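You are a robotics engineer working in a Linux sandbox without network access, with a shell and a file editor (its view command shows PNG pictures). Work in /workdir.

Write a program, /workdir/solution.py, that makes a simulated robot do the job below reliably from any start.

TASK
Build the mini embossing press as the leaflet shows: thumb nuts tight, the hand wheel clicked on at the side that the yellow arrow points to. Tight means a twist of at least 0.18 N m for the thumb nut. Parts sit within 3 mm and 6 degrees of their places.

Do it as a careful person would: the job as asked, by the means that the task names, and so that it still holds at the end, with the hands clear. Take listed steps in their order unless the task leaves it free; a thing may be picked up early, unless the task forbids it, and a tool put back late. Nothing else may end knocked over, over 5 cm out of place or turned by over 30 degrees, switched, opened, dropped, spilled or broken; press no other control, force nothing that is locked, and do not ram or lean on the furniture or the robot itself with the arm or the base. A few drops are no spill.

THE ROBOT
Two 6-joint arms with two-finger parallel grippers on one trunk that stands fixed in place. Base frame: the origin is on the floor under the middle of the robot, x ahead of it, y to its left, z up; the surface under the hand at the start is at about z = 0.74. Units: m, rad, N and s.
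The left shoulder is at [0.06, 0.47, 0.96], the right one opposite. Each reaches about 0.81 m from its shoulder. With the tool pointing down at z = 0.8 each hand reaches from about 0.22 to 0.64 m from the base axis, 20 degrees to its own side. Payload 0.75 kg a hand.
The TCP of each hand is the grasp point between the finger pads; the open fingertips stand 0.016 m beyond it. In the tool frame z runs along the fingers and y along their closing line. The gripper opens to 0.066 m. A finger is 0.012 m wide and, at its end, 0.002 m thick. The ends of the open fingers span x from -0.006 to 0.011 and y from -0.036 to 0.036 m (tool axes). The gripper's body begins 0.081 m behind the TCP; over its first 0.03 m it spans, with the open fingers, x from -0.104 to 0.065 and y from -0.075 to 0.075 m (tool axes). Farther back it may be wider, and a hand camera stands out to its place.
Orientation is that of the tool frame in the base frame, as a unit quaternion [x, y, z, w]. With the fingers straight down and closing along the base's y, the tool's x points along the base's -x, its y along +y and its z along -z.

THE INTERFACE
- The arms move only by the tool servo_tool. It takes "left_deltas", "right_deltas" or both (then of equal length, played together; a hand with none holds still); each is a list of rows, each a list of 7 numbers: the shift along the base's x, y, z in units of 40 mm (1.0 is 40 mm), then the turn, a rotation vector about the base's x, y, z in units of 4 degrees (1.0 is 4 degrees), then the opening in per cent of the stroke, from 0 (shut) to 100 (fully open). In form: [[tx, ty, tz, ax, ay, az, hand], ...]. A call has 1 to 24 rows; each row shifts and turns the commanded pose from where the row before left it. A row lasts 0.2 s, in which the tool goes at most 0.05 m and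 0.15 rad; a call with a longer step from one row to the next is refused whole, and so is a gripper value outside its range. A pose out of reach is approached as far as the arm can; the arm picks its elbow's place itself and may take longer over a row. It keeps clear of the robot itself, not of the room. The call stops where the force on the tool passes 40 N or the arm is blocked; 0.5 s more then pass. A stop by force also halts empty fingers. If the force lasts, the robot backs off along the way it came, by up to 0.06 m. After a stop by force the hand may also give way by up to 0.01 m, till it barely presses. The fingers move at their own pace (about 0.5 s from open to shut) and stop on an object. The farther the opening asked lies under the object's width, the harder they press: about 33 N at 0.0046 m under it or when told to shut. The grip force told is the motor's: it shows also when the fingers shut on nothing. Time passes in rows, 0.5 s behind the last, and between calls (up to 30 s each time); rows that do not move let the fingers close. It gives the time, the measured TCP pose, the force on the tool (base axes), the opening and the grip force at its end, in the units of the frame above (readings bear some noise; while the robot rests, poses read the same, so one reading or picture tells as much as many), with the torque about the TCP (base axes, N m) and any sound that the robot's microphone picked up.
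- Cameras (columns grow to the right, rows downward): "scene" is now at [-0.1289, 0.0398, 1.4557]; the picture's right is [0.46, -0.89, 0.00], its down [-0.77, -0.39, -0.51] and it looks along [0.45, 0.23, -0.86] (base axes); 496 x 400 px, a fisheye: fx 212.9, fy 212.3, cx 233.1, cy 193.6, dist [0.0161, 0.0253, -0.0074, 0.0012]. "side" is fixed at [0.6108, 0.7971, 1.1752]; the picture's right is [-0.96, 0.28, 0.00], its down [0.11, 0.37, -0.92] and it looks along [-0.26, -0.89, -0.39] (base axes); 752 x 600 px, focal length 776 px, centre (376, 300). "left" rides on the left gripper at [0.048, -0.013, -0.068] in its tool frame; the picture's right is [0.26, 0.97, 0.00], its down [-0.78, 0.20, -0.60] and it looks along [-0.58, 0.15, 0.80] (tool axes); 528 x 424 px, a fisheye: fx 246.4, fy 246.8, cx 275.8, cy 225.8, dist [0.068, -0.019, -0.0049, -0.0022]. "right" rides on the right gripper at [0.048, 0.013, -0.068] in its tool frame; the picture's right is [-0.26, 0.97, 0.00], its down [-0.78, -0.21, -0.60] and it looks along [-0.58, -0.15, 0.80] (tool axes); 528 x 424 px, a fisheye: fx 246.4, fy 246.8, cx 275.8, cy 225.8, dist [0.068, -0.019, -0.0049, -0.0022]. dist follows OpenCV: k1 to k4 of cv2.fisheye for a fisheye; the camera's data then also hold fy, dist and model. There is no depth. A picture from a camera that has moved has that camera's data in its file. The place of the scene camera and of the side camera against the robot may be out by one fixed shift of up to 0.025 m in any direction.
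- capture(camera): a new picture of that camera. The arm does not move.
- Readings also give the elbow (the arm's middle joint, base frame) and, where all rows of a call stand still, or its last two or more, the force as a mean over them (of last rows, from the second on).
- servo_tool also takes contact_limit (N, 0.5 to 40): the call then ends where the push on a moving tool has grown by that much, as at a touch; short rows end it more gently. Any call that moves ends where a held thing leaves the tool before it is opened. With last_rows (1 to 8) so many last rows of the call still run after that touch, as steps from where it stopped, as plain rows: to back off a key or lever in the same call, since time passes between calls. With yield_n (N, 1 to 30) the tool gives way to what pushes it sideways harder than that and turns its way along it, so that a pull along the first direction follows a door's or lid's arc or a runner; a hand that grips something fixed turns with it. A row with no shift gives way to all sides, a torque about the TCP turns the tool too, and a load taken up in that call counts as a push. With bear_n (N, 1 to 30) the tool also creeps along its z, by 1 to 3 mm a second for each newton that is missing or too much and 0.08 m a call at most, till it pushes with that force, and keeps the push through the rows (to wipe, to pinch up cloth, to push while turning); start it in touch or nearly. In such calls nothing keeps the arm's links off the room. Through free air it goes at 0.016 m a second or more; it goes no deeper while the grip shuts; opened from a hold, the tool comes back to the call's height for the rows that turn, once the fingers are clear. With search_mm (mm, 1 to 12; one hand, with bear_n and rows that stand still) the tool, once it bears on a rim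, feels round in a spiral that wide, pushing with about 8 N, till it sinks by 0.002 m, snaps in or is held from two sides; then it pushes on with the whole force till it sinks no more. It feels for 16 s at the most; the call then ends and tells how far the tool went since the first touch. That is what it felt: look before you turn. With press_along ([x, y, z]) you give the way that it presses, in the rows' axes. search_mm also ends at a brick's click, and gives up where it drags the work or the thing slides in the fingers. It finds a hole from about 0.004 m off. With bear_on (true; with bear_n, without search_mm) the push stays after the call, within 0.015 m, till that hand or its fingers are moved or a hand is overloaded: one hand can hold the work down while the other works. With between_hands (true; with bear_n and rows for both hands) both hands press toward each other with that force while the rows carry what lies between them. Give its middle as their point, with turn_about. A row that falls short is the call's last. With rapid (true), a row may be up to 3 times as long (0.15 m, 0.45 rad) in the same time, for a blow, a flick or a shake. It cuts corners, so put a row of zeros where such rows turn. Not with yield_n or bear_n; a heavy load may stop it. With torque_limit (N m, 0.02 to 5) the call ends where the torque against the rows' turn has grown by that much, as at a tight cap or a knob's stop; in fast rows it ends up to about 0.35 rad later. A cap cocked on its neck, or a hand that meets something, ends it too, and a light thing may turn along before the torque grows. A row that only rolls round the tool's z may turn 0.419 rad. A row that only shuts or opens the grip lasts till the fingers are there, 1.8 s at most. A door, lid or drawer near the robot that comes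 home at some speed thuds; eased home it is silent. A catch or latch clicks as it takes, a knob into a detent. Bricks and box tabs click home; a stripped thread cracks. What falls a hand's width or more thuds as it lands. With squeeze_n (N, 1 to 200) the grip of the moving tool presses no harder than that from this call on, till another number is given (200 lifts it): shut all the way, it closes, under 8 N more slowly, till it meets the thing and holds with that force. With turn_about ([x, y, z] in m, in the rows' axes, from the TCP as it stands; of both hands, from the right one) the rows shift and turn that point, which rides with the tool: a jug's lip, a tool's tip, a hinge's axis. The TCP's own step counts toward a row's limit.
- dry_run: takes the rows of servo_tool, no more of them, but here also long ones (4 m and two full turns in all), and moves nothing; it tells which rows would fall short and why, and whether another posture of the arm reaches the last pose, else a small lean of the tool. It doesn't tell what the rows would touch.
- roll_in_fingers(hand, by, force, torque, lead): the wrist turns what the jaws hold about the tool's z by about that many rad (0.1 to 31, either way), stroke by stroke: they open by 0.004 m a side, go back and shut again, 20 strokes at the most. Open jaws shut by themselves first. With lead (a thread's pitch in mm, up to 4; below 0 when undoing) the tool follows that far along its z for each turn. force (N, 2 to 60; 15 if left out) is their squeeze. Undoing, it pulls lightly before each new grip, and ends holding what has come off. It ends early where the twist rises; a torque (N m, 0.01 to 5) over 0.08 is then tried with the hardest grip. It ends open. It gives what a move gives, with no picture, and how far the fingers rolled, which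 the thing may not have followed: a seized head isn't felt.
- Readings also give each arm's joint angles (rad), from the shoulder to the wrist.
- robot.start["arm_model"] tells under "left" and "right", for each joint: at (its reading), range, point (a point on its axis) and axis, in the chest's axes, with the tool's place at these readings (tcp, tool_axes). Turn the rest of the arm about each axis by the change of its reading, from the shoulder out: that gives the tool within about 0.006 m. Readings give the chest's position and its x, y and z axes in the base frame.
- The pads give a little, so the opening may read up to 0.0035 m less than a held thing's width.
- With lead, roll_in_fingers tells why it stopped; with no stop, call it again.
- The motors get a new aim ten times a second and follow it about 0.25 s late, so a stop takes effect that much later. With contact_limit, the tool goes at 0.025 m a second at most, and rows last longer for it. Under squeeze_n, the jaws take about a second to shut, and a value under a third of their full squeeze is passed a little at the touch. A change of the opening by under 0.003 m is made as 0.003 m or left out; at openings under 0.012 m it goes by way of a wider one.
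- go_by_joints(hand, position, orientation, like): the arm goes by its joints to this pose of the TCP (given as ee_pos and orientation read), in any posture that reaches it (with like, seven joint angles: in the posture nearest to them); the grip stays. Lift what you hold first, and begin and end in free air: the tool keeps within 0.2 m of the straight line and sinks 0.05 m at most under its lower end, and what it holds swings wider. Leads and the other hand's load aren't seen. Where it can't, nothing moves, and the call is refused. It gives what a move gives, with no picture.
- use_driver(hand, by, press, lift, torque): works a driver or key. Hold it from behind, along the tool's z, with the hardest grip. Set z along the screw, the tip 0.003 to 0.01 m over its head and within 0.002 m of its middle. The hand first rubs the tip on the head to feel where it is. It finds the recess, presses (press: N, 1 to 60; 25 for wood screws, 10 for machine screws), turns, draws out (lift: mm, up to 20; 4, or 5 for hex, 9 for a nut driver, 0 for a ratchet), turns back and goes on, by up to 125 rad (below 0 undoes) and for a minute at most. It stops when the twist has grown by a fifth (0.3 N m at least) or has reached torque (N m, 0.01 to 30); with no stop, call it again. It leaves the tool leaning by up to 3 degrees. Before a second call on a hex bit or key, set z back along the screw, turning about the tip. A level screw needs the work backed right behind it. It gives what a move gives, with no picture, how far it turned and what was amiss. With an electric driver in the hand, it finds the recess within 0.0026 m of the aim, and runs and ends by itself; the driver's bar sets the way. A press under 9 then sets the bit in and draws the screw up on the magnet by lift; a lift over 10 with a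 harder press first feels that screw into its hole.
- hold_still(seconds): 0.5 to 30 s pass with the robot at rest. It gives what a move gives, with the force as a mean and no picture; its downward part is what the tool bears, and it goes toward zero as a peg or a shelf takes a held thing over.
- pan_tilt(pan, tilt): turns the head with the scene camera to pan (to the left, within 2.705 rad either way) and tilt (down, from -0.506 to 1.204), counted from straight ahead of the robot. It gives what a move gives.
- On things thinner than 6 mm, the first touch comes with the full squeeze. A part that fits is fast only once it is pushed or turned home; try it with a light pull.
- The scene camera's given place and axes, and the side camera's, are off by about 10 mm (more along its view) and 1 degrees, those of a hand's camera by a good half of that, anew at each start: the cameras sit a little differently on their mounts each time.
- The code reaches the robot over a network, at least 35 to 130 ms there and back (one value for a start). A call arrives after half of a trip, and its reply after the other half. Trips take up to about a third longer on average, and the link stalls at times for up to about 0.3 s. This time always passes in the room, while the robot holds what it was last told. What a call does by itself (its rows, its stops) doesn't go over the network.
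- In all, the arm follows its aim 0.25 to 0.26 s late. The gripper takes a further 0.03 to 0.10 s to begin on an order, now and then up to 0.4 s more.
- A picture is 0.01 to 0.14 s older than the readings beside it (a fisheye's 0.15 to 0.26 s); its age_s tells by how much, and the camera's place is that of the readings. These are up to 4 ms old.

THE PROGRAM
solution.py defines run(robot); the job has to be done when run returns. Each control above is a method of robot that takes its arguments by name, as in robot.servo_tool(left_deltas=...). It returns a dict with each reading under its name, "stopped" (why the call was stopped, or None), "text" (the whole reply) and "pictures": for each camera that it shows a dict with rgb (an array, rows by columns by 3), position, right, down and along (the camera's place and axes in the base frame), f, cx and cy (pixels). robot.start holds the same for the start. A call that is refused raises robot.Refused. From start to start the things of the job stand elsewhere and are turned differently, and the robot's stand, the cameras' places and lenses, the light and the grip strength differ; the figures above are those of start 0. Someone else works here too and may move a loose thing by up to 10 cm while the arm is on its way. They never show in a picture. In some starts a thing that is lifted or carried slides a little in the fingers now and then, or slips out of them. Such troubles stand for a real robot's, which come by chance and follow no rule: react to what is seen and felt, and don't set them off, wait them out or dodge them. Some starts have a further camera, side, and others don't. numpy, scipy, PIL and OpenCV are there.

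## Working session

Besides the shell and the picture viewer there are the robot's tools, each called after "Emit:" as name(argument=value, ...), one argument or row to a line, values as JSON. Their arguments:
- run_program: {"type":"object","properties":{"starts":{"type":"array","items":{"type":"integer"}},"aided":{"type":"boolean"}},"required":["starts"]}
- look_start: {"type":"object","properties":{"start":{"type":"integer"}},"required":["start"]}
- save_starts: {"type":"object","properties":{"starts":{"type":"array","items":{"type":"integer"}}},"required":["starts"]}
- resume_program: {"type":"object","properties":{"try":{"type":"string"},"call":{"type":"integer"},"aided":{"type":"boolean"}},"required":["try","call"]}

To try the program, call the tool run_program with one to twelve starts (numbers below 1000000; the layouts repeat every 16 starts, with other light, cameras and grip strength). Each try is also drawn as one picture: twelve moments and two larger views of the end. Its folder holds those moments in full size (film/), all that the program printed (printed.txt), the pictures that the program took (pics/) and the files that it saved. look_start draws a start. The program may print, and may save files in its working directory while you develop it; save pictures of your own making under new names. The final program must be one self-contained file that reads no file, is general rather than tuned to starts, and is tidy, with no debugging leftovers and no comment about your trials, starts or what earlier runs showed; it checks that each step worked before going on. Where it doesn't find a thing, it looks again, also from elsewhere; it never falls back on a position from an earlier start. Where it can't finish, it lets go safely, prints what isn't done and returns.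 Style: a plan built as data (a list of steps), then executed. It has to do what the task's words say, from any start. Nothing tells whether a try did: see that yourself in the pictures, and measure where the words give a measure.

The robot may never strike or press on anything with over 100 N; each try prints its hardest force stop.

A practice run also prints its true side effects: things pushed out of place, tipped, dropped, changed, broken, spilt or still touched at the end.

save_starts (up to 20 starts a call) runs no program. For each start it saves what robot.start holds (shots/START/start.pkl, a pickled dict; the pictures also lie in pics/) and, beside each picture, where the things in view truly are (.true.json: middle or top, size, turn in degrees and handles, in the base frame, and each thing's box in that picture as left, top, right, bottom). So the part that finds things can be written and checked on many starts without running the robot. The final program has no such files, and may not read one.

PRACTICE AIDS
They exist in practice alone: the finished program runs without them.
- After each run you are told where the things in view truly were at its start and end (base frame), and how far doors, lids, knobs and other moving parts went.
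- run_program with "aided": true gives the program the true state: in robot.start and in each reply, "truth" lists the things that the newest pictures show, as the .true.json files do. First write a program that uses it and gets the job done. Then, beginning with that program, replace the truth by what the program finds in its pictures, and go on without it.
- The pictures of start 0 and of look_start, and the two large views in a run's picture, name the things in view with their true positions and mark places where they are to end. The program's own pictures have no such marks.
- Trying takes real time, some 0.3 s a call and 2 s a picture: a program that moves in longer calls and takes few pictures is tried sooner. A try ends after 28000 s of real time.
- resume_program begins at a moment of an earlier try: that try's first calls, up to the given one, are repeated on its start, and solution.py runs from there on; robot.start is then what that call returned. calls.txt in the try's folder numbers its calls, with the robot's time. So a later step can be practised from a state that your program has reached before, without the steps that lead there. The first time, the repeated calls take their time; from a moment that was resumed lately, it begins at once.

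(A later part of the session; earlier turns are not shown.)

```bash
cd /workdir; cat src/f_search.py src/g_cell.py src/h_survey.py
```

```text
# ---------------------------------------------------------------- finding things in pictures

UPRIGHT = np.eye(3)
ON_SIDE, ON_END = about(0, np.pi / 2), about(1, np.pi / 2)
# For each kind: the ways it may lie, each with the turns (degrees) to try about the vertical.
HALF_TURN, FULL_TURN = range(0, 180, 30), range(0, 360, 30)
POSTURES = dict(
    base=[(UPRIGHT, range(0, 180, 20))],
    board=[(UPRIGHT, range(0, 180, 6))],
    leaflet=[(about(1, 29 * DEG), range(-30, 31, 10))],
    frame=[(UPRIGHT, HALF_TURN), (ON_SIDE, FULL_TURN)],
    bridge=[(UPRIGHT, HALF_TURN), (about(1, 0.3), FULL_TURN), (about(1, 0.6), FULL_TURN), (about(0, 0.25), FULL_TURN)],
    bed=[(UPRIGHT, range(0, 180, 22))],
    wheel=[(UPRIGHT, FULL_TURN), (ON_SIDE, [0]), (ON_SIDE.T, [0])],
    nut=[(UPRIGHT, [0]), (ON_SIDE, HALF_TURN)],
    block=[(UPRIGHT, HALF_TURN), (ON_SIDE, HALF_TURN), (ON_END, HALF_TURN)],
    rubber=[(UPRIGHT, range(0, 180, 20))],
    steel=[(UPRIGHT, range(0, 360, 20))],
)
CELL = 4 * MM
SURE = 0.55
# Things that look much the same when turned about by a half turn, and the y of the point they turn about.
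NEAR_TWINS = dict(base=0, steel=0, wheel=-18 * MM)


def ground(low, high, z):
    """A level lattice of points."""
    axes = np.arange(low[0], high[0], CELL), np.arange(low[1], high[1], CELL), [z]
    return np.stack(np.meshgrid(*axes, indexing="ij"), -1)[:, :, 0]


def lying(kind, R, place):
    """The pose of a part that lies on the board with this rotation, its middle over this place."""
    shape = SHAPES[kind]
    lowest = (shape.hull @ R[2] - shape.girth).min()
    level = TABLE_TOP if kind in ("board", "leaflet") else BOARD_TOP
    return pose(np.r_[(place - R @ shape.middle)[:2], level - lowest], R)


def agreement(views, lattice, colour, known):
    """How well the views agree that each point has this colour."""
    points = lattice.reshape(-1, 3)
    votes, voters = np.full(len(points), 0.05 * np.log(0.1)), np.full(len(points), 0.05)
    for view in views:
        weight = view.sees(points, known) / (1 + (np.linalg.norm(points - view.T[:3, 3], axis=1) / 0.35) ** 2)
        votes += weight * np.log(0.1 + 0.9 * view.chance(view.project(points), COLOURS.index(colour)))
        voters += weight
    return np.exp(votes / voters).reshape(lattice.shape[:2])


def guesses_at(kind, views, low, high, known, count):
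    """The poses in which a part would best fill the space that has its colour, and no more than that."""
    shape = SHAPES[kind]
    rotations = [about(2, turn * DEG) @ R for R, turns in POSTURES[kind] for turn in turns]
    standing = Body(kind, lying(kind, rotations[0], Z))
    top = standing.T[2, 3] if kind == "base" else standing.hull()[:, 2].max()
    lattices = [ground(low, high, BOARD_TOP + share * (top - BOARD_TOP)) for share in (0.2, 0.5, 0.8)]
    slices = [agreement(views, lattice, shape.colour, known) for lattice in lattices]
    half = (int(shape.reach / CELL) + 3) * CELL
    scores = []
    for R in rotations:
        solids = shape.convex.moved(lying(kind, R, np.zeros(3)), 1.5 * MM if kind != "leaflet" else CELL)
        cuts = [solids.contain(ground([-half] * 2, [half + CELL / 2] * 2, lattice[0, 0, 2])) for lattice in lattices]
        cores = np.array(cuts, float)
        rims = np.array([cv2.dilate(core, np.ones((7, 7))) for core in cores]) - cores
        kernels = cores / cores.sum() - 0.7 * rims / rims.sum()
        scores.append(sum(cv2.filter2D(cut, -1, kernel) for cut, kernel in zip(slices, kernels)))
    scores, guesses = np.array(scores), []
    info = np.diag(1 / np.array([0.02, 0.02, 0.008, 0.2, 0.2, 0.5]) ** 2)
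    while len(guesses) < count and scores.max() > 0.05:
        k, i, j = np.unravel_index(scores.argmax(), scores.shape)
        guesses.append(Body(kind, lying(kind, rotations[k], lattices[0][i, j]), info))
        near = np.linalg.norm(lattices[0] - lattices[0][i, j], axis=-1) < 0.6 * shape.reach
        scores[:, near] *= 0.9
        scores[k, near] = 0
    return guesses


def clearest(views, body, known, count):
    """The views that show most of a body."""
    def shown(view):
        return view.sees(body.hull()[::5], known).sum() / np.linalg.norm(view.T[:3, 3] - body.middle()) ** 2
    return [view for view in sorted(views, key=shown, reverse=True)[:count] if shown(view) > 0]


def confirm(body, views, known):
    """Fit a guess to the pictures, and tell how well it matches them."""
    views = clearest(views, body, known, 4)
    wide = np.clip(body.shape.reach / MM / 4, 6, 20)
    for reaches in ((wide, wide * 0.7, 4), (wide * 0.7, 4, 3, 2)):
        quality = match(fit(views, [body], [body], reaches, known)) if views else 0
        if quality < SURE / 2:
            break
    return quality


def right_way_round(body, views, known):
    if body.kind not in NEAR_TWINS:
        return body
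    twin = Body(body.kind, body.T @ pose(2 * Y * NEAR_TWINS[body.kind], about(2, np.pi)))
    rivals = body.loosen(5 * MM, 0.1), twin.loosen(5 * MM, 0.1)
    views = clearest(views, body, known, 8)
    return max(rivals, key=lambda rival: match(fit(views, [rival], [rival], (4, 3, 2), known)))


def find(kind, count, views, low, high, known):
    """Up to `count` things of a kind within an area, besides those known."""
    found = []
    while len(found) < count:
        guesses = guesses_at(kind, views, low, high, known + found, 14)
        tried = [(confirm(guess, views, known + found), guess) for guess in guesses]
        quality, body = max(tried, key=lambda pair: pair[0], default=(0, None))
        if quality < SURE:
            break
        found.append(right_way_round(body, views, known + found))
    return found
# ---------------------------------------------------------------- moving and looking

class Trouble(Exception):
    """Something did not go as it should."""


ROOM = 18 * MM
LIFTS = [np.array([0, shoulder, elbow, 0, pitch, 0]) for shoulder, elbow, pitch in
         ((0, 0, 0), (-0.15, 0, 0.15), (-0.4, 0.3, 0.1), (-0.3, 0, 0.3), (-0.7, 0.5, 0.2))]


class Lookouts:
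    """The poses, well above everything on the table, from which one hand may take a picture."""

    def __init__(self, hand, view):
        self.hand, self.view = hand, view
        self.tools = hand.leaning(*np.meshgrid(
            np.arange(0.25, 0.63, 0.04), hand.side * np.arange(-0.14, 0.57, 0.04), (0.925, 0.975),
            np.arange(0, 360, 30) * DEG, np.array([0, 15, 30, 42]) * DEG)).reshape(-1, 4, 4)
        self.update(np.inf)

    def update(self, farthest):
        """Keep those that the arm reaches as now calibrated, and map the part of the picture between the fingers."""
        hand, view = self.hand, self.view
        q = hand.solve(self.tools)
        usable = (hand.comfort(q) > 0.1) & (self.tools[:, 0, 3] < farthest)
        self.q, self.cameras = q[usable], self.tools[usable] @ hand.eye()
        rows, columns = np.nonzero(view.valid)
        ends = apply(hand.eye(), view.rays(np.c_[columns, rows]))
        fingers = Solids.joined([finger.solids(4 * MM) for finger in hand.gripper(np.eye(4), OPEN)[:2]])
        free = np.zeros(view.valid.shape, np.uint8)
        free[rows, columns] = fingers.hit(hand.eye()[:3, 3], ends) > 1
        self.margin = cv2.distanceTransform(free, cv2.DIST_L2, 5) / view.focal[0]

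    def sight(self, points):
        """For each lookout and point: how far off it is, and by what angle it is clear of fingers and frame."""
        local = (points - self.cameras[:, None, :3, 3]) @ self.cameras[:, :3, :3]
        return np.linalg.norm(local, axis=-1), self.margin[self.view.cell(self.view.pixels(local))]

    def varied(self, centre, radius, farthest, count, taken):
        """Postures that all show a ball, as unlike each other and those already taken as can be."""
        distance, margin = (v[:, 0] for v in self.sight(centre[None]))
        spare = np.minimum(margin - radius / distance, 2 * (farthest - distance))
        q = self.q[spare >= min(0, np.sort(spare)[-8 * count])]
        scale, chosen = np.array([2, 1.5, 1.5, 1.5, 1.5, 0.6]), []
        for _ in range(count):
            others = np.array(taken + chosen or [q.mean(0)])
            chosen.append(q[np.linalg.norm((q[:, None] - others) * scale, axis=2).min(1).argmax()])
        return chosen


class Cell:
    """The robot, and what it knows of the things before it."""

    def __init__(self, robot):
        self.robot = robot
        rest = {**robot.start, **robot.hold_still(seconds=2)}
        rest["pictures"] = {name: robot.capture(camera=name)["pictures"][name] for name in HANDS}
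        self.hands = [Hand(rest, name) for name in HANDS]
        self.lookouts = {hand: Lookouts(hand, View(rest["pictures"][hand.name])) for hand in self.hands}
        self.furniture = Body("furniture", np.eye(4))
        self.things = []

    def other(self, hand):
        return self.hands[hand is self.hands[0]]

    def command(self, tool, **arguments):
        reply = getattr(self.robot, tool)(**arguments)
        for hand in self.hands:
            hand.read(reply)
            hand.carry()
        return reply

    def play(self, rows, still=1, **options):
        """Send each hand its rows. Returns the last reply; a stop raises Trouble."""
        count = max(map(len, rows.values())) + still
        rows = {hand.name + "_deltas": own + [[0] * 6 + own[-1][6:]] * (count - len(own))
                for hand, own in rows.items()}
        for first in range(0, count, 24):
            reply = self.command("servo_tool", **{name: own[first:first + 24] for name, own in rows.items()}, **options)
            if reply["stopped"]:
                for hand in self.hands:
                    if hand.name + "_deltas" in rows:
                        hand.forget_aim()
                raise Trouble(reply["stopped"])
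        return reply

    def follow(self, hand, path, still=1):
        """Lead a free arm along a path of joint angles."""
        if not np.isfinite(path).all():
            raise Trouble("out of reach")
        self.play({hand: hand.rows(path)}, still)
        hand.want = hand.q

    def slide(self, hand, T, speed=0.012):
        self.follow(hand, hand.line(hand.T, T, speed))

    def set_fingers(self, hand, opening):
        hand.opening = opening
        self.play({hand: hand.rows_to(hand.aim)})

    def obstacles(self, hand=None, but=()):
        """Everything that stands about, with the other arm if a hand is given."""
        arm = self.other(hand).bodies() if hand else []
        return Bulk([body for body in [self.furniture] + self.things + arm if body not in but])

    def route(self, hand, goal):
        """A path to a posture that keeps clear of everything, or None."""
        load = [Body(hand.load.kind, hand.grasp)] if hand.load else []
        world = self.obstacles(hand, [hand.load])
        gripper, forearm = Bulk(hand.gripper(np.eye(4), max(hand.gap, hand.opening)) + load), \
            Bulk([Body("forearm", np.eye(4))])

        def room(q):
            return min(world.clearance(gripper, hand.tool(q), ROOM), world.clearance(forearm, hand.forearm(q), ROOM))

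        ends = [(hand.tool(q)[:3, 3], room(q)) for q in (hand.q, goal)]

        def clear(q):
            place = hand.tool(q)[:3, 3]
            wanted = min(ROOM, *(gap - 2 * MM + 0.15 * np.linalg.norm(place - end) for end, gap in ends))
            return room(q) >= wanted and (hand.comfort(q) > min(0, hand.comfort(hand.q)) - 0.1)

        options = sorted(([hand.q, hand.q + up, goal + down, goal] for up in LIFTS for down in LIFTS),
                         key=lambda marks: np.linalg.norm(np.diff(marks, axis=0), axis=1).sum())
        for marks in options:
            legs = [(a, b) for a, b in zip(marks, marks[1:]) if (a != b).any()]
            if all(clear(q) for a, b in legs for q in hand.swing(a, b, 0.015, 0.1)):
                return [q for a, b in legs for q in hand.swing(a, b)] or [goal]
        return None

    def travel(self, hand, goal):
        """Go to a posture, after sending the other arm home if it is in the way."""
        path = self.route(hand, goal) if np.isfinite(goal).all() else None
        if path is None and np.isfinite(goal).all():
            self.park(self.other(hand))
            path = self.route(hand, goal)
        if path is None:
            raise Trouble("no clear way for the " + hand.name + " arm")
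        self.follow(hand, path, 2)

    def park(self, hand):
        home = hand.solve(hand.leaning(0.33, 0.38 * hand.side, 1.0, -0.4 * hand.side, 0))
        path = self.route(hand, home) if np.abs(hand.q - home).max() > 0.1 else None
        if path:
            self.follow(hand, path, 0)

    def snap(self, hand):
        view = View(self.robot.capture(camera=hand.name)["pictures"][hand.name], hand)
        hand.want, hand.q = hand.want + view.q - hand.q, view.q
        hand.carry()
        view.gap, view.beside = hand.gap, [body.solids() for body in self.other(hand).bodies()[:3]]
        self.mask_fingers(view, 1 * MM)
        return view

    def mask_fingers(self, view, margin):
        view.hiders = view.beside + [finger.solids(margin)
                                     for finger in view.arm.gripper(view.arm.tool(view.q), view.gap)[:2]]

    def tour(self, hand, postures):
        """Take a picture in each of these postures, nearest first."""
        views, postures = [], list(postures)
        while postures:
            goal = postures.pop(int(np.abs(np.array(postures) - hand.q).max(1).argmin()))
            try:
                self.travel(hand, goal)
            except Trouble:
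                continue
            views.append(self.snap(hand))
        return views
# ---------------------------------------------------------------- the first survey

KIT = dict(leaflet=1, frame=2, bed=2, bridge=1, wheel=1, nut=4, block=2, rubber=1, steel=1)
TABLE_LOW, TABLE_HIGH = np.array([0.2, -0.62]), np.array([0.72, 0.62])
LEVEL = np.diag(1 / np.array([0.05, 0.05, 1e-5, 1e-5, 1e-5, 0.2]) ** 2)


def levelled(T, z):
    return pose([*T[:2, 3], z], about(2, np.arctan2(T[1, 0], T[0, 0])))


class Survey(Cell):
    """Finds the things on the table, and with them how the arms and their cameras truly stand."""

    def glimpse_base(self):
        """Where the head camera roughly sees the base."""
        for pan in (0, 0.35, -0.35):
            self.command("pan_tilt", pan=pan, tilt=0.9)
            view = View(self.robot.capture(camera="scene")["pictures"]["scene"])
            for guess in guesses_at("base", [view], TABLE_LOW, TABLE_HIGH, [], 1):
                return guess.T[:3, 3]
        raise Trouble("the base is not in sight")

    def balance(self, views, place):
        """Take each camera's colours against the grey of the board round the base."""
        points = ground(place - 0.17, place + 0.17, BOARD_TOP).reshape(-1, 3)
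        for hand in self.hands:
            own = [view for view in views if view.arm is hand]
            rgb = np.concatenate([view.smooth[view.cell(view.project(points[view.sees(points)]))] for view in own])
            hand.grey = np.median(rgb[(np.abs(tones(rgb, USUAL_GREY)) < [0.25, 0.15, 0.6]).all(1)], 0)
            for view in own:
                view.sort_colours(hand.grey)

    def adjust(self, views, bodies, reaches):
        """Fit arms, views and bodies together. The first body stays level at its height."""
        for reach in reaches:
            for body in bodies:
                body.loosen(10 * MM, 0.2)
            bodies[0].info = LEVEL
            sightings = fit(views, bodies, self.hands + views + bodies, [reach], self.things)
            for view in views:
                self.mask_fingers(view, 1 * MM)
        return sightings

    def calibrate(self, place):
        """Look at the base from many sides until both arms' errors are known. Returns the pictures."""
        views, sights = [], {}
        for _ in range(3):
            for hand in self.hands:
                if sum(view.arm is hand for view in sights) < 4:
                    self.park(self.other(hand))
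                    taken = [view.q for view in views if view.arm is hand]
                    views += self.tour(hand, self.lookouts[hand].varied(place + 0.02 * Z, 0.12, 0.33, 7, taken))
            self.balance(views, place)
            for view in views:
                self.mask_fingers(view, 5 * MM)
                for seen in find("base", 1, [view], place - 0.17, place + 0.17, []) if view not in sights else []:
                    sights[view] = seen.T
        if any(sum(view.arm is hand for view in sights) < 2 for hand in self.hands):
            raise Trouble("a hand camera does not find the base")
        poses = list(sights.values())
        base = Body("base", levelled(min(poses, key=lambda T: sum(apart(T, U)[0] for U in poses)), BOARD_TOP + 16 * MM))
        self.things = [base]
        for view, T in sights.items():
            T = min(T, T @ pose(R=about(2, np.pi)), key=lambda U: apart(U, base.T)[1])
            view.T = base.T @ inv(T) @ view.T
        for shift, turn in ((20 * MM, 5 * DEG), (3 * MM, 1 * DEG), (0.2 * MM, 0.05 * DEG)):
            for view in sights:
                view.info = sigmas(shift, turn)
            self.adjust(list(sights), [base], [4])
        for view in views:
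            view.T = view.arm.camera(view.q)
        self.adjust(views, [base], [8, 5, 3, 2])
        self.things = [right_way_round(base, views, [])]
        return views

    def cover(self, low, high, views, wanted):
        """More pictures, until every spot of an area has been in about that many from near by."""
        points = ground(low, high, BOARD_TOP + 0.02)[::10, ::10].reshape(-1, 3)

        def worth(distance):
            return np.clip((0.42 - distance) / 0.14, 0, 1)

        lack = wanted - sum(view.sees(points) * worth(np.linalg.norm(points - view.T[:3, 3], axis=1)) for view in views)
        offers, chosen = {}, {hand: [] for hand in self.hands}
        for hand, lookouts in self.lookouts.items():
            distance, margin = lookouts.sight(points)
            offers[hand] = worth(distance) * (margin > 0.08)
        for _ in range(14):
            gains = {hand: offer @ np.maximum(lack, 0) ** 2 for hand, offer in offers.items()}
            hand = max(gains, key=lambda hand: gains[hand].max())
            if gains[hand].max() < 0.05 * len(points):
                break
            best, cameras = gains[hand].argmax(), self.lookouts[hand].cameras[:, :3, 3]
            chosen[hand].append(self.lookouts[hand].q[best])
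            lack = lack - offers[hand][best]
            offers[hand][np.linalg.norm(cameras - cameras[best], axis=1) < 0.07] = 0
        return [view for hand, postures in chosen.items() for view in self.tour(hand, postures)]

    def known(self, kind):
        return [thing for thing in self.things if thing.kind == kind]

    def survey(self):
        for hand in self.hands:
            self.park(hand)
        place = self.glimpse_base()
        for lookouts in self.lookouts.values():
            lookouts.update(place[0] + 0.07)
        views = self.calibrate(place)
        self.base = self.things[0]
        place = self.base.T[:3, 3]
        for lookouts in self.lookouts.values():
            lookouts.update(place[0] + 0.07)
        self.low, self.high = place[:2] - [0.24, 0.43], place[:2] + [0.19, 0.43]
        for wanted in (2.5, 4, 5.5):
            views += self.cover(self.low, self.high, views, wanted)
            if not self.known("board"):
                for board in find("board", 1, views, self.low - 0.05, self.high + 0.05, self.things):
                    board.T = levelled(board.T, BOARD_TOP)
                    board.T = board.T @ pose(R=about(2, np.pi * (board.T[0, 0] < 0)))
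                    self.things.insert(0, board)
                    self.adjust(views, self.things, [6, 4, 2])
                    self.things.append(Body("cradles", board.T))
                    self.things[-1].ride(board)
            for kind, count in KIT.items():
                beyond = 0.3 * X[:2] * (kind == "leaflet")
                self.things += find(kind, count - len(self.known(kind)), views, self.low + beyond,
                                    self.high + beyond, [thing for thing in self.things if thing.kind != "board"])
            self.adjust(views, [thing for thing in self.things if not thing.carrier], [4, 3, 2, 2])
            if self.known("board") and all(len(self.known(kind)) == count for kind, count in KIT.items()):
                break
        for lookouts in self.lookouts.values():
            lookouts.update(place[0] + 0.1)
        return views
```

```bash
cd /workdir; cat src/i_grips.py src/j_handle.py src/k_fit.py src/m_plan.py
```

```text
# ---------------------------------------------------------------- ways to hold the parts

PAD_MIDDLE = 3.5 * MM


def turns(axis, count, flip=None):
    """Poses turned evenly about an axis, and each of them also turned over about `flip`."""
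    poses = [pose(R=R) for R in about(axis, np.arange(count) * 2 * np.pi / count)]
    return np.array(poses + [T @ pose(R=about(flip, np.pi)) for T in poses if flip is not None])


class Grips:
    """The ways to pinch one kind of part. Each site gives the point between the pads, the axis
    along which they close, the width there, how far beyond the TCP that point is held (all in mm)
    and a cost. The fingers may come from all round that axis."""

    def __init__(self, symmetries, *sites):
        self.symmetries = symmetries
        rows = []
        for centre, axis, width, depth, cost in sites:
            across, first = np.roll(np.eye(3), -axis, 0)[:2]
            for side, ahead in itertools.product(SIDES, about(axis, np.arange(0, 360, 6) * DEG) @ first):
                R = np.c_[cross(side * across, ahead), side * across, ahead]
                rows.append((pose(np.array(centre) * MM - R @ [PAD_MIDDLE, 0, depth * MM], R), width * MM, cost))
        self.tools, self.widths, self.costs = (np.array(column) for column in zip(*rows))

    def nearest(self, T, like):
        """Of the poses in which the part looks as it does at T, the one nearest to `like`."""
        twins = T @ self.symmetries
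        return twins[np.einsum("sij,ij->s", twins[:, :3, :3], like[:3, :3]).argmax()]


GRIPS = dict(
    frame=Grips(turns(2, 2), ((19, 0, 62), 1, 18.2, 8, 0), ((21, 0, 69), 1, 18.2, 10, 0.1),
                ((21.7, 0, 73), 0, 30.5, 11, 0.8), ((21.7, 2, 45), 0, 30.5, 11, 0.8), ((21.7, -2, 45), 0, 30.5, 11, 0.8)),
    bed=Grips(turns(2, 2), ((0, 0, 25), 1, 52, 8, 0), ((12, 0, 26), 1, 52, 9, 0.1), ((20, 0, 28), 1, 52, 10, 0.2),
              ((0, 0, 28), 0, 58, 10, 0.3), ((0, 10, 29), 0, 58, 10, 0.4), ((0, 17, 29), 0, 58, 10, 0.5),
              ((0, 0, 18), 2, 35.7, 8, 0.3)),
    block=Grips(turns(2, 2, 1), ((0, 0, 2), 1, 23.9, 10, 0), ((0, 0, 0), 1, 23.9, 11, 0.05), ((0, 0, 0), 2, 24.5, 11, 0.1),
                ((0, 10.5, 2), 0, 20.6, 10, 0.4)),
    rubber=Grips(turns(1, 36, 2), ((0, 0, 0), 0, 32, 11, 0), ((0, 12, 0), 0, 32, 11, 0.15), ((0, 22, 0), 0, 32, 11, 0.4)),
    steel=Grips(turns(1, 36), ((0, -1, 0), 0, 32, 10.5, 0)),
    bridge=Grips(turns(2, 2), ((0, 0, 20), 0, 13.2, 10, 0), ((0, 0, 21), 1, 29.8, 10, 0.1)),
    nut=Grips(turns(2, 36, 0), ((0, 0, 2.5), 0, 25.4, 10, 0), ((0, 0, 0), 0, 25.4, 12, 0.1)),
    wheel=Grips(turns(1, 24), ((0, -18, 0), 0, 53.4, 9, 0), ((0, -18, 18), 1, 19.9, 9, 0.2)),
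)
PLAYS = np.array([8, 5.5, 3.5]) * MM
BACK_OFF = 45 * MM
HOP_COST = 0.8
GRIPPER_CORNERS = np.array([(-1, 0, 16), (9.5, 0, 16), (-114, 0, -95), (62, 0, -72)]) * MM


class Spot:
    """One pose of a part, where it comes from or goes to by `lift`, with the cost of every way to
    hold it there: by hand, symmetry and grip. Clearances are checked only when a way is wanted."""

    def __init__(self, cell, part, T, lift=25 * MM * Z):
        self.cell, self.part, self.T, self.lift = cell, part, T, lift
        self.grips = GRIPS[part.kind]
        self.tools = T @ self.grips.symmetries[:, None] @ self.grips.tools
        self.cost = np.full((2,) + self.tools.shape[:2], np.inf)
        self.openings, self.world = {}, None
        lowest = (self.tools[..., 2, :3] @ GRIPPER_CORNERS.T).min(-1) + self.tools[..., 2, 3] \
            - np.abs(self.tools[..., 2, 1]) * self.grips.widths / 2
        above = (self.tools[..., 2, 2] < -0.2) & (lowest > min(BOARD_TOP, apply(T, part.shape.hull)[:, 2].min()) + MM)
        tools = self.tools[above]
        lifted = tools + pose(lift) - np.eye(4)
        for cost, hand in zip(self.cost, cell.hands):
            comfort = np.minimum(hand.comfort(hand.solve(tools)), hand.comfort(hand.solve(lifted)))
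            strain = np.exp(-np.maximum(comfort, 0) / 0.12) + 0.3 * np.arccos(-tools[:, 2, 2].clip(-1, 1)) ** 2
            cost[above] = np.where(comfort > 0.03, strain, np.inf)
        self.cost += self.grips.costs / 2
        self.least = self.cost.min(1)

    def room(self, hand, tool, width):
        """The clearance of the gripper as it comes and goes, and the opening that gives most of it."""
        if self.world is None:
            others = [body for body in [self.cell.furniture] + self.cell.things if body is not self.part]
            self.world = Bulk(others), Bulk(others + [Body(self.part.kind, self.T)])

        def along(world, opening, way):
            gripper, gap = hand.bulk(opening), PLAYS[0]
            for share in (0, 0.15, 0.35, 0.6, 1):
                gap = gap if gap < MM else min(gap, world.clearance(gripper, shifted(tool, way * share), gap))
            return gap

        best, widest = 0, None
        carrying = along(self.world[0], width, self.lift)
        for play in PLAYS:
            opening = min(width + 2 * play, OPEN)
            gap = best < min(play, carrying) and along(self.world[1], opening, -tool[:3, 2] * BACK_OFF)
            if gap > best:
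                best, widest = gap, opening
        return min(best, carrying), widest

    def way(self, h, g):
        """The cheapest way with this hand and grip that has room, if any has."""
        while True:
            way = h, self.cost[h, :, g].argmin(), g
            if np.isinf(self.cost[way]) or way in self.openings:
                return way
            gap, self.openings[way] = self.room(self.cell.hands[h], self.tools[way[1:]], self.grips.widths[g])
            self.cost[way] += (2.5 * MM / gap) ** 2 - 0.1 if gap > 1.3 * MM else np.inf
            self.least[h, g] = self.cost[h, :, g].min()
            if np.isfinite(self.cost[way]):
                return way


class Hop:
    """One hand takes a part at one spot and puts it down at another. `take` and `leave`
    are the tool's poses in the part's frame there, which differ by a symmetry at most."""

    def __init__(self, source, target, h, g):
        self.source, self.target = source, target
        self.hand, self.width = source.cell.hands[h], source.grips.widths[g]
        ways = [(spot, spot.way(h, g)) for spot in (source, target)]
        self.cost = sum(spot.cost[way] for spot, way in ways)
        self.take, self.leave = (inv(spot.T) @ spot.tools[way[1:]] for spot, way in ways)
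        self.take_opening, self.leave_opening = (spot.openings.get(way) for spot, way in ways)


def cheapest_chain(stages, budget):
    """Cheap hops through one spot of each stage, and their cost; none if that exceeds the budget."""
    best, patience = None, 30
    for _ in range(1500):
        tables = [np.array([spot.least.ravel() for spot in stage]) for stage in stages]
        holding = [tables[0]]
        for table in tables[1:-1]:
            holding.append(table + (table + holding[-1].min(0)).min(1, keepdims=True) + HOP_COST)
        total = tables[-1] + holding[-1].min(0)
        if not patience or total.min() > budget - 0.02:
            break
        chain, to = [], total.min(1).argmin()
        for n in range(len(stages) - 2, -1, -1):
            since, way = np.unravel_index((holding[n] + tables[n + 1][to]).argmin(), holding[n].shape)
            chain.insert(0, Hop(stages[n][since], stages[n + 1][to], *divmod(way, tables[0].shape[1] // 2)))
            to = since
        cost = sum(hop.cost + HOP_COST for hop in chain) - HOP_COST
        if cost < budget:
            best, budget = chain, cost
        patience -= cost < budget + 1.5
    return best, budget


def resting_spots(cell, part):
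    """Free places on the board where the part can be set down to be taken afresh."""
    board, = cell.known("board")
    reach = np.linalg.norm((part.shape.hull - part.shape.middle)[:, :2], axis=1).max()
    places = apply(board.T, ground([-0.15 + reach, -0.32 + reach], [0.15 - reach, 0.32 - reach], 0)[::2, ::2].reshape(-1, 3))
    taken = np.concatenate([thing.hull() for thing in cell.things if thing not in (board, part)])
    free = cKDTree(taken[:, :2]).query(places[:, :2])[0] - reach
    free[Solids.joined([cell.base.solids()]).contain(places + 5 * MM * Z)] = 0
    far = np.max([np.linalg.norm(places - hand.shoulder, axis=1) for hand in cell.hands], 0)
    merit, spots = np.where(free > 12 * MM, np.minimum(free, 0.04) - 0.15 * far, -np.inf), []
    for _ in range(5):
        if np.isfinite(merit.max()):
            place = places[merit.argmax()]
            merit[np.linalg.norm(places - place, axis=1) < 0.08] = -np.inf
            spots += [Spot(cell, part, lying(part.kind, about(2, turn * DEG) @ R, place))
                      for R, angles in RESTS[part.kind] for turn in angles]
    return spots


RESTS = dict(POSTURES, bridge=POSTURES["bridge"][:1], nut=POSTURES["nut"][:1], wheel=POSTURES["wheel"][1:])


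def plan_hops(cell, parts, T, lift):
    """How best to bring one of these parts to the pose T: straight there, or by way of one or two rests."""
    best, cost = None, 9.0
    ends = {part: ([Spot(cell, part, part.T)], [Spot(cell, part, T, lift)]) for part in parts}
    rests = {}
    for stops, part in itertools.product(range(3), parts):
        if cost > stops * (HOP_COST + 0.4) + 0.6:
            if stops and part not in rests:
                rests[part] = resting_spots(cell, part)
            source, target = ends[part]
            if not stops or rests[part]:
                chain, cost = cheapest_chain([source] + [rests.get(part)] * stops + [target], cost)
                best = chain or best
    return best, cost
# ---------------------------------------------------------------- taking and setting down

class Missing(Trouble):
    """A part is not where it was thought to be."""


SEEN = 0.45
ROUGH = np.r_[1.3 * MM, 1.3 * MM, 1.3 * MM, 1.5 * DEG, 1.5 * DEG, 1.5 * DEG]


def backed(T, distance):
    return shifted(T, -T[:3, 2] * distance)


class Handler(Survey):
    """Takes parts up and sets them down."""

    def miss(self, hand, goal, point):
        """The shift at a point, and the turn, that would take the tool to the goal."""
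        motion = goal @ inv(hand.T)
        return np.r_[apply(motion, point) - point, rotvec(motion[:3, :3])]

    def bring(self, hand, goal, point=None, tolerance=ROUGH, tries=3):
        """Move the tool straight to a pose near by, and trim it by the readings."""
        point = goal[:3, 3] if point is None else point
        if (np.abs(self.miss(hand, goal, point)) > 3 * ROUGH).any():
            self.slide(hand, goal)
        for _ in range(tries):
            miss = self.miss(hand, goal, point)
            note("   trim", miss[:3] / MM, miss[3:] / DEG)
            if (np.abs(miss) <= tolerance).all():
                break
            step = hand.trim(miss, point - hand.T[:3, 3], tolerance)
            self.follow(hand, [hand.want + step * share for share in eased(1)], 2)

    def locate(self, views, part, shift, turn, reaches=(14, 9, 5, 3, 2)):
        """Fit a part to new pictures. Tells how well it matches them, and leaves it as it was if badly."""
        before = part.T
        quality = match(fit(views, [part.loosen(shift, turn)], [part], reaches, self.things))
        note("  locate", part.kind, round(quality, 2), between(before, part.T)[:3] / MM, between(before, part.T)[3:] / DEG)
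        if quality < SEEN:
            part.T = before
        return quality

    def check_load(self, hand):
        """See how the part lies between the fingers."""
        if abs(hand.gap - hand.width + 1.5 * MM) > 5 * MM \
                or self.locate([self.snap(hand)], hand.load, 2 * MM, 4 * DEG) < SEEN:
            raise Missing("the " + hand.load.kind + " is not properly in the hand")
        hand.grasp = inv(hand.T) @ hand.load.T

    def take(self, hop):
        hand, part = hop.hand, hop.source.part
        hand.opening = hop.take_opening
        self.travel(hand, hand.solve(backed(part.T @ hop.take, BACK_OFF)))
        for back, doubt in ((32 * MM, 4 * MM), (0, 1 * MM)):
            if self.locate([self.snap(hand)], part, doubt, 3 * DEG) < SEEN:
                raise Missing("the " + part.kind + " is not where it was")
            self.bring(hand, backed(part.T @ hop.take, back))
        self.set_fingers(hand, 0)
        note("  gap", hand.gap / MM, hop.width / MM)
        hand.load, hand.width = part, hop.width
        hand.grasp = inv(hop.leave)
        hand.want = hand.q
        self.slide(hand, shifted(hand.T, hop.source.lift + 8 * MM * Z))
        self.check_load(hand)

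    def let_go(self, hand, opening):
        """Take the strain off the arm, open the fingers and draw them back."""
        self.play({hand: hand.easing()}, 0)
        hand.load = None
        self.set_fingers(hand, opening)
        hand.want = hand.q
        self.slide(hand, backed(hand.T, BACK_OFF))

    def set_down(self, hop):
        hand, part, spot = hop.hand, hop.source.part, hop.target
        self.travel(hand, hand.solve(shifted(spot.T, spot.lift) @ inv(hand.grasp)))
        self.check_load(hand)
        self.bring(hand, shifted(spot.T, 4 * MM * Z) @ inv(hand.grasp))
        self.play({hand: hand.rows(hand.line(hand.T, shifted(spot.T, -2 * MM * Z) @ inv(hand.grasp), 3 * MM))}, 2)
        self.let_go(hand, hop.leave_opening)
        if self.locate([self.snap(hand)], part, 3 * MM, 5 * DEG) < SEEN:
            raise Missing("the " + part.kind + " did not stay where it was put")
# ---------------------------------------------------------------- fitting parts into the press

FINE = np.r_[0.3 * MM, 0.3 * MM, 1.0 * MM, 0.6 * DEG, 0.6 * DEG, 0.5 * DEG]


class Fitter(Handler):
    """Lines a held part up with its seat, with both hand cameras, and slides it home."""

    def seat(self, step, height=0.0):
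        """The pose of a step's part, this far out from its seat."""
        return self.base.T @ pose(np.array(step.place) * MM + step.out * height)

    def tool_for(self, hand, step, height):
        return self.seat(step, height) @ inv(hand.grasp)

    def offset(self, part, step):
        """How far a part is from its seat: shift and turn, in the press's axes."""
        return between(inv(self.base.T) @ self.seat(step), inv(self.base.T) @ part.T)

    def post_observer(self, hand, step):
        """Bring the other hand's camera to where it sees the part go in, if there is such a place."""
        other, lookouts = self.other(hand), self.lookouts[self.other(hand)]
        tools = [self.tool_for(hand, step, height) for height in (step.travel * MM + HOVER, 0)]
        tools.append(backed(tools[1], BACK_OFF))
        swept = Bulk([body for T in tools for body in hand.gripper(T, OPEN)]
                     + [Body("forearm", hand.forearm(q)) for q in map(hand.solve, tools) if np.isfinite(q).all()])
        part = Body(step.kind, self.seat(step, step.travel * MM))
        hiders = Solids.joined([body.solids() for body in hand.gripper(tools[0], hand.gap) + self.base.riders])
        distance, margin = lookouts.sight(np.array([part.middle(), self.base.T[:3, 3]]))
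        sights = unit(part.middle() - lookouts.cameras[:, :3, 3])
        across = np.linalg.norm(cross(sights, unit(part.middle() - (tools[0] @ hand.eye())[:3, 3])), axis=1)
        merit = np.clip(margin[:, 0] / 0.25, 0, 1) * np.clip(0.3 + margin[:, 1] / 0.3, 0, 1) * across / distance[:, 0]
        shortlist = np.argsort(-merit)[:400:2]
        shown = [(hiders.hit(lookouts.cameras[k, :3, 3], part.hull()[::4]) > 1).mean() for k in shortlist]
        for k in shortlist[np.argsort(-merit[shortlist] * shown)]:
            q = lookouts.q[k]
            arm = Bulk(other.gripper(other.tool(q), OPEN) + [Body("forearm", other.forearm(q))])
            if swept.clearance(arm, np.eye(4), 0.03) >= 0.03:
                other.opening = OPEN
                path = self.route(other, q)
                if path:
                    self.follow(other, path, 2)
                    note("  observer", round(distance[k, 0], 3), round(across[k], 2), margin[k])
                    return other
        return None

    def measure(self, hand, part, observer, reaches=(6, 4, 3, 2)):
        """Fit the press and a part to the hands' pictures, as the working hand has them."""
        views = [self.snap(arm) for arm in (hand, observer) if arm]
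        views[-1].info = sigmas(2 * MM, 0.5 * DEG)
        press = [self.base] + self.base.riders
        before = part.T, self.base.T
        self.base.loosen(2 * MM, 0.7 * DEG)
        part.loosen(1.5 * MM, 2 * DEG)
        sightings = fit(views, press + [part], [self.base, part] + views[1:], reaches, self.things)
        note("  measure", np.array([match([s for s in sightings if s.view is v], b) for v in views for b in (self.base, part)]),
             between(before[0], part.T)[:3] / MM, between(before[0], part.T)[3:] / DEG, between(before[1], self.base.T)[:3] / MM)
        if hand.load:
            hand.grasp = inv(hand.T) @ part.T
        if match(sightings, part) < SEEN:
            raise Missing("the " + part.kind + " is not where it should be")

    def line_up(self, hand, step, height, observer):
        """Hold the part right over its seat."""
        for attempt in range(5):
            mouth = self.seat(step, height)[:3, 3]
            self.bring(hand, self.tool_for(hand, step, height), mouth, FINE, 4)
            self.measure(hand, hand.load, observer)
            off = self.offset(hand.load, step)
            note("  off", off[:3] / MM, off[3:] / DEG)
            if (np.abs(self.miss(hand, self.tool_for(hand, step, height), mouth)) < FINE * (1.3 + 0.2 * attempt)).all():
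                break

    def advance(self, hand, step, height, speed):
        """Lead the part to this height over its seat. Tells how far it has stayed short of that."""
        path = hand.line(hand.tool(hand.want), self.tool_for(hand, step, height), speed)
        if not np.isfinite(path).all():
            raise Trouble("out of reach")
        self.play({hand: hand.rows(path)}, 2)
        off = self.offset(hand.load, step)
        note("  advance", round(height / MM, 1), off[:3] / MM, off[3:] / DEG)
        return off[:3] @ step.out - height

    def slide_in(self, hand, step, observer):
        """Lower the part onto what guides it, and on to where it may be let go."""
        mouth, end = step.travel * MM, step.drop * MM
        for attempt in range(6):
            self.line_up(hand, step, mouth + 3.5 * MM, observer)
            self.advance(hand, step, mouth - 8 * MM, 3 * MM)
            self.measure(hand, hand.load, observer)
            off = self.offset(hand.load, step)
            note("  entered", off[:3] / MM, off[3:] / DEG)
            if off[:3] @ step.out < mouth - 4.5 * MM:
                break
            self.advance(hand, step, mouth + 4 * MM, 4 * MM)
            hand.want = hand.q
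        else:
            raise Trouble("the " + step.kind + " does not go in")
        for height in np.linspace(mouth - 8 * MM, end, int((mouth - end) / 0.02) + 2)[1:]:
            if self.advance(hand, step, height, 5 * MM) > 8 * MM:
                raise Trouble("the " + step.kind + " sticks")

    def install(self, hop, step):
        hand, part = hop.hand, hop.source.part
        self.travel(hand, hand.solve(self.tool_for(hand, step, step.travel * MM + HOVER)))
        self.check_load(hand)
        observer = self.post_observer(hand, step)
        self.measure(hand, part, observer, (12, 8, 5, 3, 2))
        self.slide_in(hand, step, observer)
        self.let_go(hand, hop.leave_opening)
        part.T = self.seat(step)
        self.measure(hand, part, observer, (10, 6, 4, 3, 2))
        off = self.offset(part, step)
        note("  seated", off[:3] / MM, off[3:] / DEG)
        part.ride(self.base)


HOVER = 14 * MM
# ---------------------------------------------------------------- the plan

# A step: the part, its seat in the press's frame, the length of its way in and the height
# from which it may slide home by itself (all in mm), and the direction in which it would come out.
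Step = collections.namedtuple("Step", "kind place travel drop out", defaults=[Z])

PLAN = [
    Step("frame", (0, -48, 0), 95.3, 0),
    Step("frame", (0, 48, 0), 95.3, 0),
    Step("rubber", (0, 0, 20), 64, 2),
    Step("bed", (49, 0, 0), 16, 8),
    Step("bed", (-49, 0, 0), 16, 2),
    Step("block", (0, -48, 38.2), 52, 8),
    Step("block", (0, 48, 38.2), 52, 8),
    Step("steel", (0, 0, 56.4), 27.5, 0),
    Step("bridge", (0, 0, 80), 17, 0),
]


class Builder(Fitter):

    def perform(self, step):
        while True:
            parts = [part for part in self.known(step.kind) if not part.carrier]
            lift = self.base.T[:3, :3] @ step.out * ((step.travel - step.drop) * MM + HOVER)
            hops, cost = plan_hops(self, parts, self.seat(step, step.drop * MM), lift)
            note("STEP", step.kind, step.place, [hop.hand.name for hop in hops or []], round(cost, 2), round(self.robot.t), len(self.robot.log))
            if not hops:
                raise Trouble("no way to bring the " + step.kind + " to its place")
            self.take(hops[0])
            if len(hops) == 1:
                return self.install(hops[0], step)
            self.set_down(hops[0])
```

```bash
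cd /workdir; cat harness.py x4.py x6.py dev.py; cat t27.py; ls runs; ls runs/013_start15 | head -20
```

```text
import pickle, time, traceback, os, io
class Tap:
    """development only: records calls"""
    def __init__(self,robot): self.r=robot; self.start=robot.start; self.Refused=robot.Refused; self.log=[]; self.t=0
    def __getattr__(self,n):
        def f(**k):
            r=getattr(self.r,n)(**k); self.log.append((n,k,r)); self.t=r.get('t',self.t); return r
        return f
    def save(self): pickle.dump((self.start,self.log),open('log.pkl','wb'))
NOTES=open('notes.txt','w') if __name__!='dev' else None
def note(*a):
    print(*a,file=NOTES,flush=True)
np.set_printoptions(precision=2,suppress=True,linewidth=200)
def state(cell):
    T=cell.things
    return dict(hands=[{k:v for k,v in vars(h).items() if k!='load'} for h in cell.hands],loads=[T.index(h.load) if h.load else None for h in cell.hands],
        things=[(b.kind,b.T,T.index(b.carrier) if b.carrier else None) for b in T],
        extra={k:v for k,v in vars(cell).items() if k in ('low','high')})
def restore(cell,S):
    cell.things=[Body(k,T) for k,T,c in S['things']]
    for b,(k,T,c) in zip(cell.things,S['things']):
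        if c is not None: b.ride(cell.things[c])
    for h,d,l in zip(cell.hands,S['hands'],S['loads']): vars(h).update(d); h.load=None if l is None else cell.things[l]
    vars(cell).update(S['extra']); cell.base=cell.known('base')[0]
    for l in cell.lookouts.values(): l.update(cell.base.T[0,3]+0.1)
STATES=[]
def mark(cell,label):
    STATES.append((label,len(cell.robot.log),cell.robot.t,state(cell))); note('MARK',label,len(cell.robot.log),round(cell.robot.t,1),'cpu',round(time.process_time()))
def run(robot):
    tap=Tap(robot); cell=Builder(tap); done=[]
    try:
        cell.survey()
        for n,step in enumerate(PLAN):
            mark(cell,n)
            try: cell.perform(step)
            except Trouble as e:
                if 'no way' not in str(e): raise
                done.append('-'); continue
            done.append(step.kind[:2])
        mark(cell,len(PLAN))
    except Exception: print(traceback.format_exc()[-150:]); note(traceback.format_exc())
    print(done, os.path.exists('/workdir/dev.py'), os.cpu_count())
    pickle.dump(STATES,open('states.pkl','wb')); tap.save()
class Exp(Builder):
    def slide_in(self, hand, step, observer):
        mouth, end = step.travel * MM, step.drop * MM; rng=np.random.default_rng(len(self.robot.log))
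        for k,size in enumerate((2,1.2,0,0,0,0)):
            a=rng.uniform(0,6.3); d=np.array([np.cos(a),np.sin(a),0])*size*MM
            self.bring(hand, shifted(self.tool_for(hand, step, mouth+5*MM),d), self.seat(step,mouth)[:3,3], FINE*2, 3)
            off=self.offset(hand.load,step); t=self.robot.t
            r=self.command('servo_tool',**{hand.name+'_deltas':[[0]*7]*2},bear_n=4,search_mm=3,press_along=[0,0,-1])
            hand.forget_aim()
            note('  SEARCH from',off[:3]/MM,off[3:]/DEG,round(self.robot.t-t,1),'s',r['stopped'],[l for l in r['text'].split('\n') if not l.startswith(('left','right','t:','chest','head'))],r[hand.name+'_wrist_force'])
            self.measure(hand, hand.load, observer,(10,6,4,3,2)); off=self.offset(hand.load,step); note('  ->',off[:3]/MM,off[3:]/DEG)
            z=off[2]
            if k>=2 and z<mouth-5*MM: break
            for hgt in np.linspace(z,mouth+5*MM,int(abs(mouth-z)/.025)+2)[1:]: self.advance(hand,step,hgt,6*MM)
            hand.want=hand.q
            self.measure(hand, hand.load, observer)
        else: raise Trouble('not in')
        for height in np.linspace(z, end, int((z - end) / 0.02) + 2)[1:] if z>end+2*MM else []:
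            self.advance(hand, step, height, 5 * MM)
def run(robot):
    tap=Tap(robot); cell=Exp(tap); done=[]
    try:
        cell.survey()
        for n,step in enumerate(PLAN):
            mark(cell,n)
            if n==3 and cell.base.T[0,3]>.46 and abs(cell.base.T[1,3])<.1: continue
            try: cell.perform(step)
            except Trouble as e:
                if 'no way' not in str(e): raise
                done.append('-'); continue
            done.append(step.kind[:2])
    except Exception: print(traceback.format_exc()[-100:]); note(traceback.format_exc())
    mark(cell,'end'); print(done)
    pickle.dump(STATES,open('states.pkl','wb')); tap.save()
# development helpers
import pickle, time, glob, sys, json, os
for f in sorted(glob.glob('/workdir/src/*.py')):
    if os.path.basename(f)[0] in os.environ.get('MODS','abcdefghijklmnop'): exec(compile(open(f).read(),f,'exec'))
np.set_printoptions(precision=2,suppress=True,linewidth=200)
from PIL import Image
def load(run):
    st,log=pickle.load(open(f'/workdir/runs/{run}/log.pkl','rb')); out=[]; last=st
    for i,(n,a,r) in enumerate(log):
        if 'left_ee_pos' in r: last=r
        for h,p in r.get('pictures',{}).items(): out.append(dict(i=i,name=h,pic=p,read=last,truth=r.get('truth')))
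    return st,out
def draw(view,sightings,scale=2,box=None,flip=True):
    im=cv2.resize(view.image.astype(np.uint8),None,fx=scale,fy=scale,interpolation=cv2.INTER_CUBIC)
    def P(u): return tuple(int(round(v)) for v in ((u+0.5)*scale-0.5)*16)
    for s in sightings:
        if s.view is not view or s.body is None or not len(s.k): continue
        e=s.errors()[0]; U=view.project(apply(s.body.T,s.place))
        for u,f,w,r in zip(U,s.found,s.strength,e):
            ok=abs(r)<1.2 and w>0.3
            cv2.circle(im,P(u),int(16*scale*0.28),(0,255,0) if ok else (255,0,0),-1,cv2.LINE_AA,4)
    if box is not None:
        (x,y),h=box; x,y,h=int(x*scale),int(y*scale),int(h*scale); im=cv2.copyMakeBorder(im,h*2,h*2,h*2,h*2,cv2.BORDER_CONSTANT)[max(y+h,0):y+3*h,max(x+h,0):x+3*h]
    return np.ascontiguousarray(im[::-1,::-1]) if flip else im
def mont(ims,cols,out,size=None,labels=None):
    if size: ims=[cv2.resize(i,(size,int(size*i.shape[0]/i.shape[1])),interpolation=cv2.INTER_AREA) for i in ims]
    h=max(i.shape[0] for i in ims); w=max(i.shape[1] for i in ims); W=np.zeros((h*((len(ims)+cols-1)//cols),w*cols,3),np.uint8)
    for n,i in enumerate(ims):
        i=i.copy()
        if labels: cv2.putText(i,str(labels[n]),(3,14),0,0.45,(255,255,0),1,cv2.LINE_AA)
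        W[n//cols*h:n//cols*h+i.shape[0],n%cols*w:n%cols*w+i.shape[1]]=i
    Image.fromarray(W).save(out)
def zoom(view,body,sightings,size=390,margin=1.15):
    U=view.project(apply(body.T,body.shape.hull)); U=U[view.valid[view.cell(U)]]
    if not len(U): return np.zeros((size,size,3),np.uint8)
    c=(U.min(0)+U.max(0))/2; h=max((U.max(0)-U.min(0)).max()/2*margin,20)
    return cv2.resize(draw(view,sightings,max(2,int(np.ceil(size/2/h))),(c,h)),(size,size),interpolation=cv2.INTER_AREA)
def greymask(v):
    s=cv2.GaussianBlur(v.image,(0,0),1.5)+4
    g=(np.abs(np.log(s[...,0]/s[...,2])-0.08)<0.2)&(np.abs(np.log(s[...,1]/s[...,2]))<0.15)&(s.mean(2)>60)
    return cv2.erode(g.astype(np.uint8),np.ones((5,5)))>0
STARTS=(0,2,3,4,5,6,7,8,11,13,14,15)
def survey(s):
    st,P=load(f'009_start{s}'); H={h:Hand(st,h) for h in HANDS}; V=[]
    for p in P:
        h=H[p['name']]; h.read(p['read']); V.append(View(p['pic'],h)); V[-1].gap=h.gap
    return st,H,V
NAMES={'side frame':'frame','bearing block':'block','feed bed':'bed','rubber roller':'rubber','steel roller':'steel','top bridge':'bridge','thumb nut':'nut','hand wheel':'wheel','grey project board':'board','press base':'base'}
def score(ss):
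    a=np.sum([s.support() for s in ss]+[(0,0,0)],0); return a[0]/(a[1]+1e-9),a[0]
def gripper(T,gap,name):
    M=np.diag([1.,-1,1,1]); f=pose(Y*gap/2)
    return [Body('finger',T@f),Body('finger',T@M@f),Body('palm',T if name=='left' else T@M)]
def hide(v,grow=1*MM):
    v.hiders=[b.solids(grow) for b in gripper(v.arm.tool(v.q),v.gap,v.arm.name)[:2]]
def calibrated(s):
    st,H,V=survey(s); E,B=pickle.load(open(f'/workdir/cal/{s}.pkl','rb'))
    for h,e in zip(H.values(),E): h.error=e
    for v in V: v.T=v.arm.camera(v.q); hide(v)
    return st,H,V,[Body(k,T,sigmas(2*MM,.1)) for k,T in B]
def bestviews(V,b,B,n): return sorted(V,key=lambda v:-Edges(v,b,B).k.size/np.linalg.norm(v.T[:3,3]-b.middle())**2)[:n]

def whiten(H,V,board):
    rng=np.random.default_rng(0); pts=apply(board.T,np.c_[rng.uniform(-.15,.15,1500),rng.uniform(-.32,.32,1500),np.zeros(1500)])
    for h in H.values():
        c=np.concatenate([v.smooth[v.cell(v.project(pts[v.sees(pts)]))] for v in V if v.arm is h]); h.grey=np.median(c,0)
    for v in V: v.sort_colours(v.arm.grey)
def chart(series,title='',w=250,h=170):
    im=np.full((h,w,3),255,np.uint8); al=np.concatenate([np.ravel(s) for s in series]); lo,hi=np.nanmin(al),np.nanmax(al); hi+=1e-9
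    y=lambda v:h-8-(v-lo)/(hi-lo)*(h-26)
    if lo<0<hi: cv2.line(im,(0,int(y(0))),(w,int(y(0))),(190,190,190))
    for s,c in zip(series,[(0,0,255),(230,120,0),(0,160,0),(200,0,200),(0,0,0),(0,180,180)]):
        cv2.polylines(im,[np.c_[np.linspace(4,w-4,len(s)),y(np.array(s))].astype(np.int32)],False,c,1,cv2.LINE_AA)
    cv2.putText(im,f'{title} {lo:.1f}..{hi:.1f}',(3,12),0,0.4,(0,0,0),1,cv2.LINE_AA); cv2.rectangle(im,(0,0),(w-1,h-1),(0,0,0)); return im
exec(open('/workdir/harness.py').read().replace("if __name__!='dev' else None","if 0 else None"))
class Rob:
    t=0; log=[]
def offline(run,label='end',cls=None):
    st,log=pickle.load(open(f'/workdir/runs/{run}/log.pkl','rb')); S=[x for x in pickle.load(open(f'/workdir/runs/{run}/states.pkl','rb')) if x[0]==label][-1]
    r=Rob(); r.start=st; it=iter(log); r.hold_still=r.capture=lambda **k:next(it)[2]
    c=(cls or Builder)(r); restore(c,S[3]); c.log=log; c.n=S[1]; return c
from dev import *
class Rob: pass
def cell_of(s):
    st,H,V,B=calibrated(s); r=Rob(); r.start=st; c=Survey.__new__(Survey); c.hands=list(H.values()); c.furniture=Body('furniture',np.eye(4)); c.things=B
    if not c.known('cradles'): c.things.append(Body('cradles',c.known('board')[0].T))
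    c.base=c.known('base')[0]
    return c
SEATS=[('frame',(0,-48,0),95,0),('frame',(0,48,0),95,0),('rubber',(0,0,20),66.5,3),('bed',(49,0,0),16,10),('bed',(-49,0,0),16,3),('block',(0,-48,38.2),52,8),('block',(0,48,38.2),52,8),('steel',(0,0,56.4),30,0),('bridge',(0,0,80),19,0)]+[('nut',(x,y,102.6),0,0) for x,y in STUDS]+[('wheel',(0,-64,56.4),12,0)]
if __name__=='__main__':
  for s in map(int,sys.argv[1:]):
    c=cell_of(s); out=[]; t0=time.time()
    for kind,p,travel,drop in SEATS:
        up=c.base.T[:3,:3]@(-Y if kind=='wheel' else Z); T=c.base.T@pose(np.array(p)*MM); t=time.time()
        parts=[b for b in c.known(kind) if not b.carrier]
        if not parts: continue
        ch,cost=plan_hops(c,parts,shifted(T,up*drop*MM),up*(travel-drop+6)*MM)
        tl=lambda U:int(angle(U[:3,2],-Z)/DEG)
        out.append(kind[:3]+':'+('NONE' if not ch else '+'.join(f"{h.hand.name[0]}{tl(h.source.T@h.take)}>{tl(h.target.T@h.leave)}" for h in ch)+f' {cost:.1f}')+(f' [{time.time()-t:.0f}s]' if time.time()-t>5 else ''))
        b=ch[0].source.part if ch else parts[0]; b.T=T; b.ride(c.base)
    print(s,c.base.T[:2,3],' | '.join(out),flush=True)
002_start7
003_start0
004_start10
005_start10
006_start10
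007_start10
008_start10
008_start11
008_start3
008_start5
009_start0
009_start11
009_start13
009_start14
009_start15
009_start2
009_start3
009_start4
009_start5
009_start6
009_start7
009_start8
010_start0
010_start11
010_start15
010_start2
011_start0
011_start11
011_start15
012_start11
012_start3
013_start0
013_start11
013_start15
calls.txt
film
film.png
log.pkl
notes.txt
pics
printed.txt
solution.py
states.pkl
```

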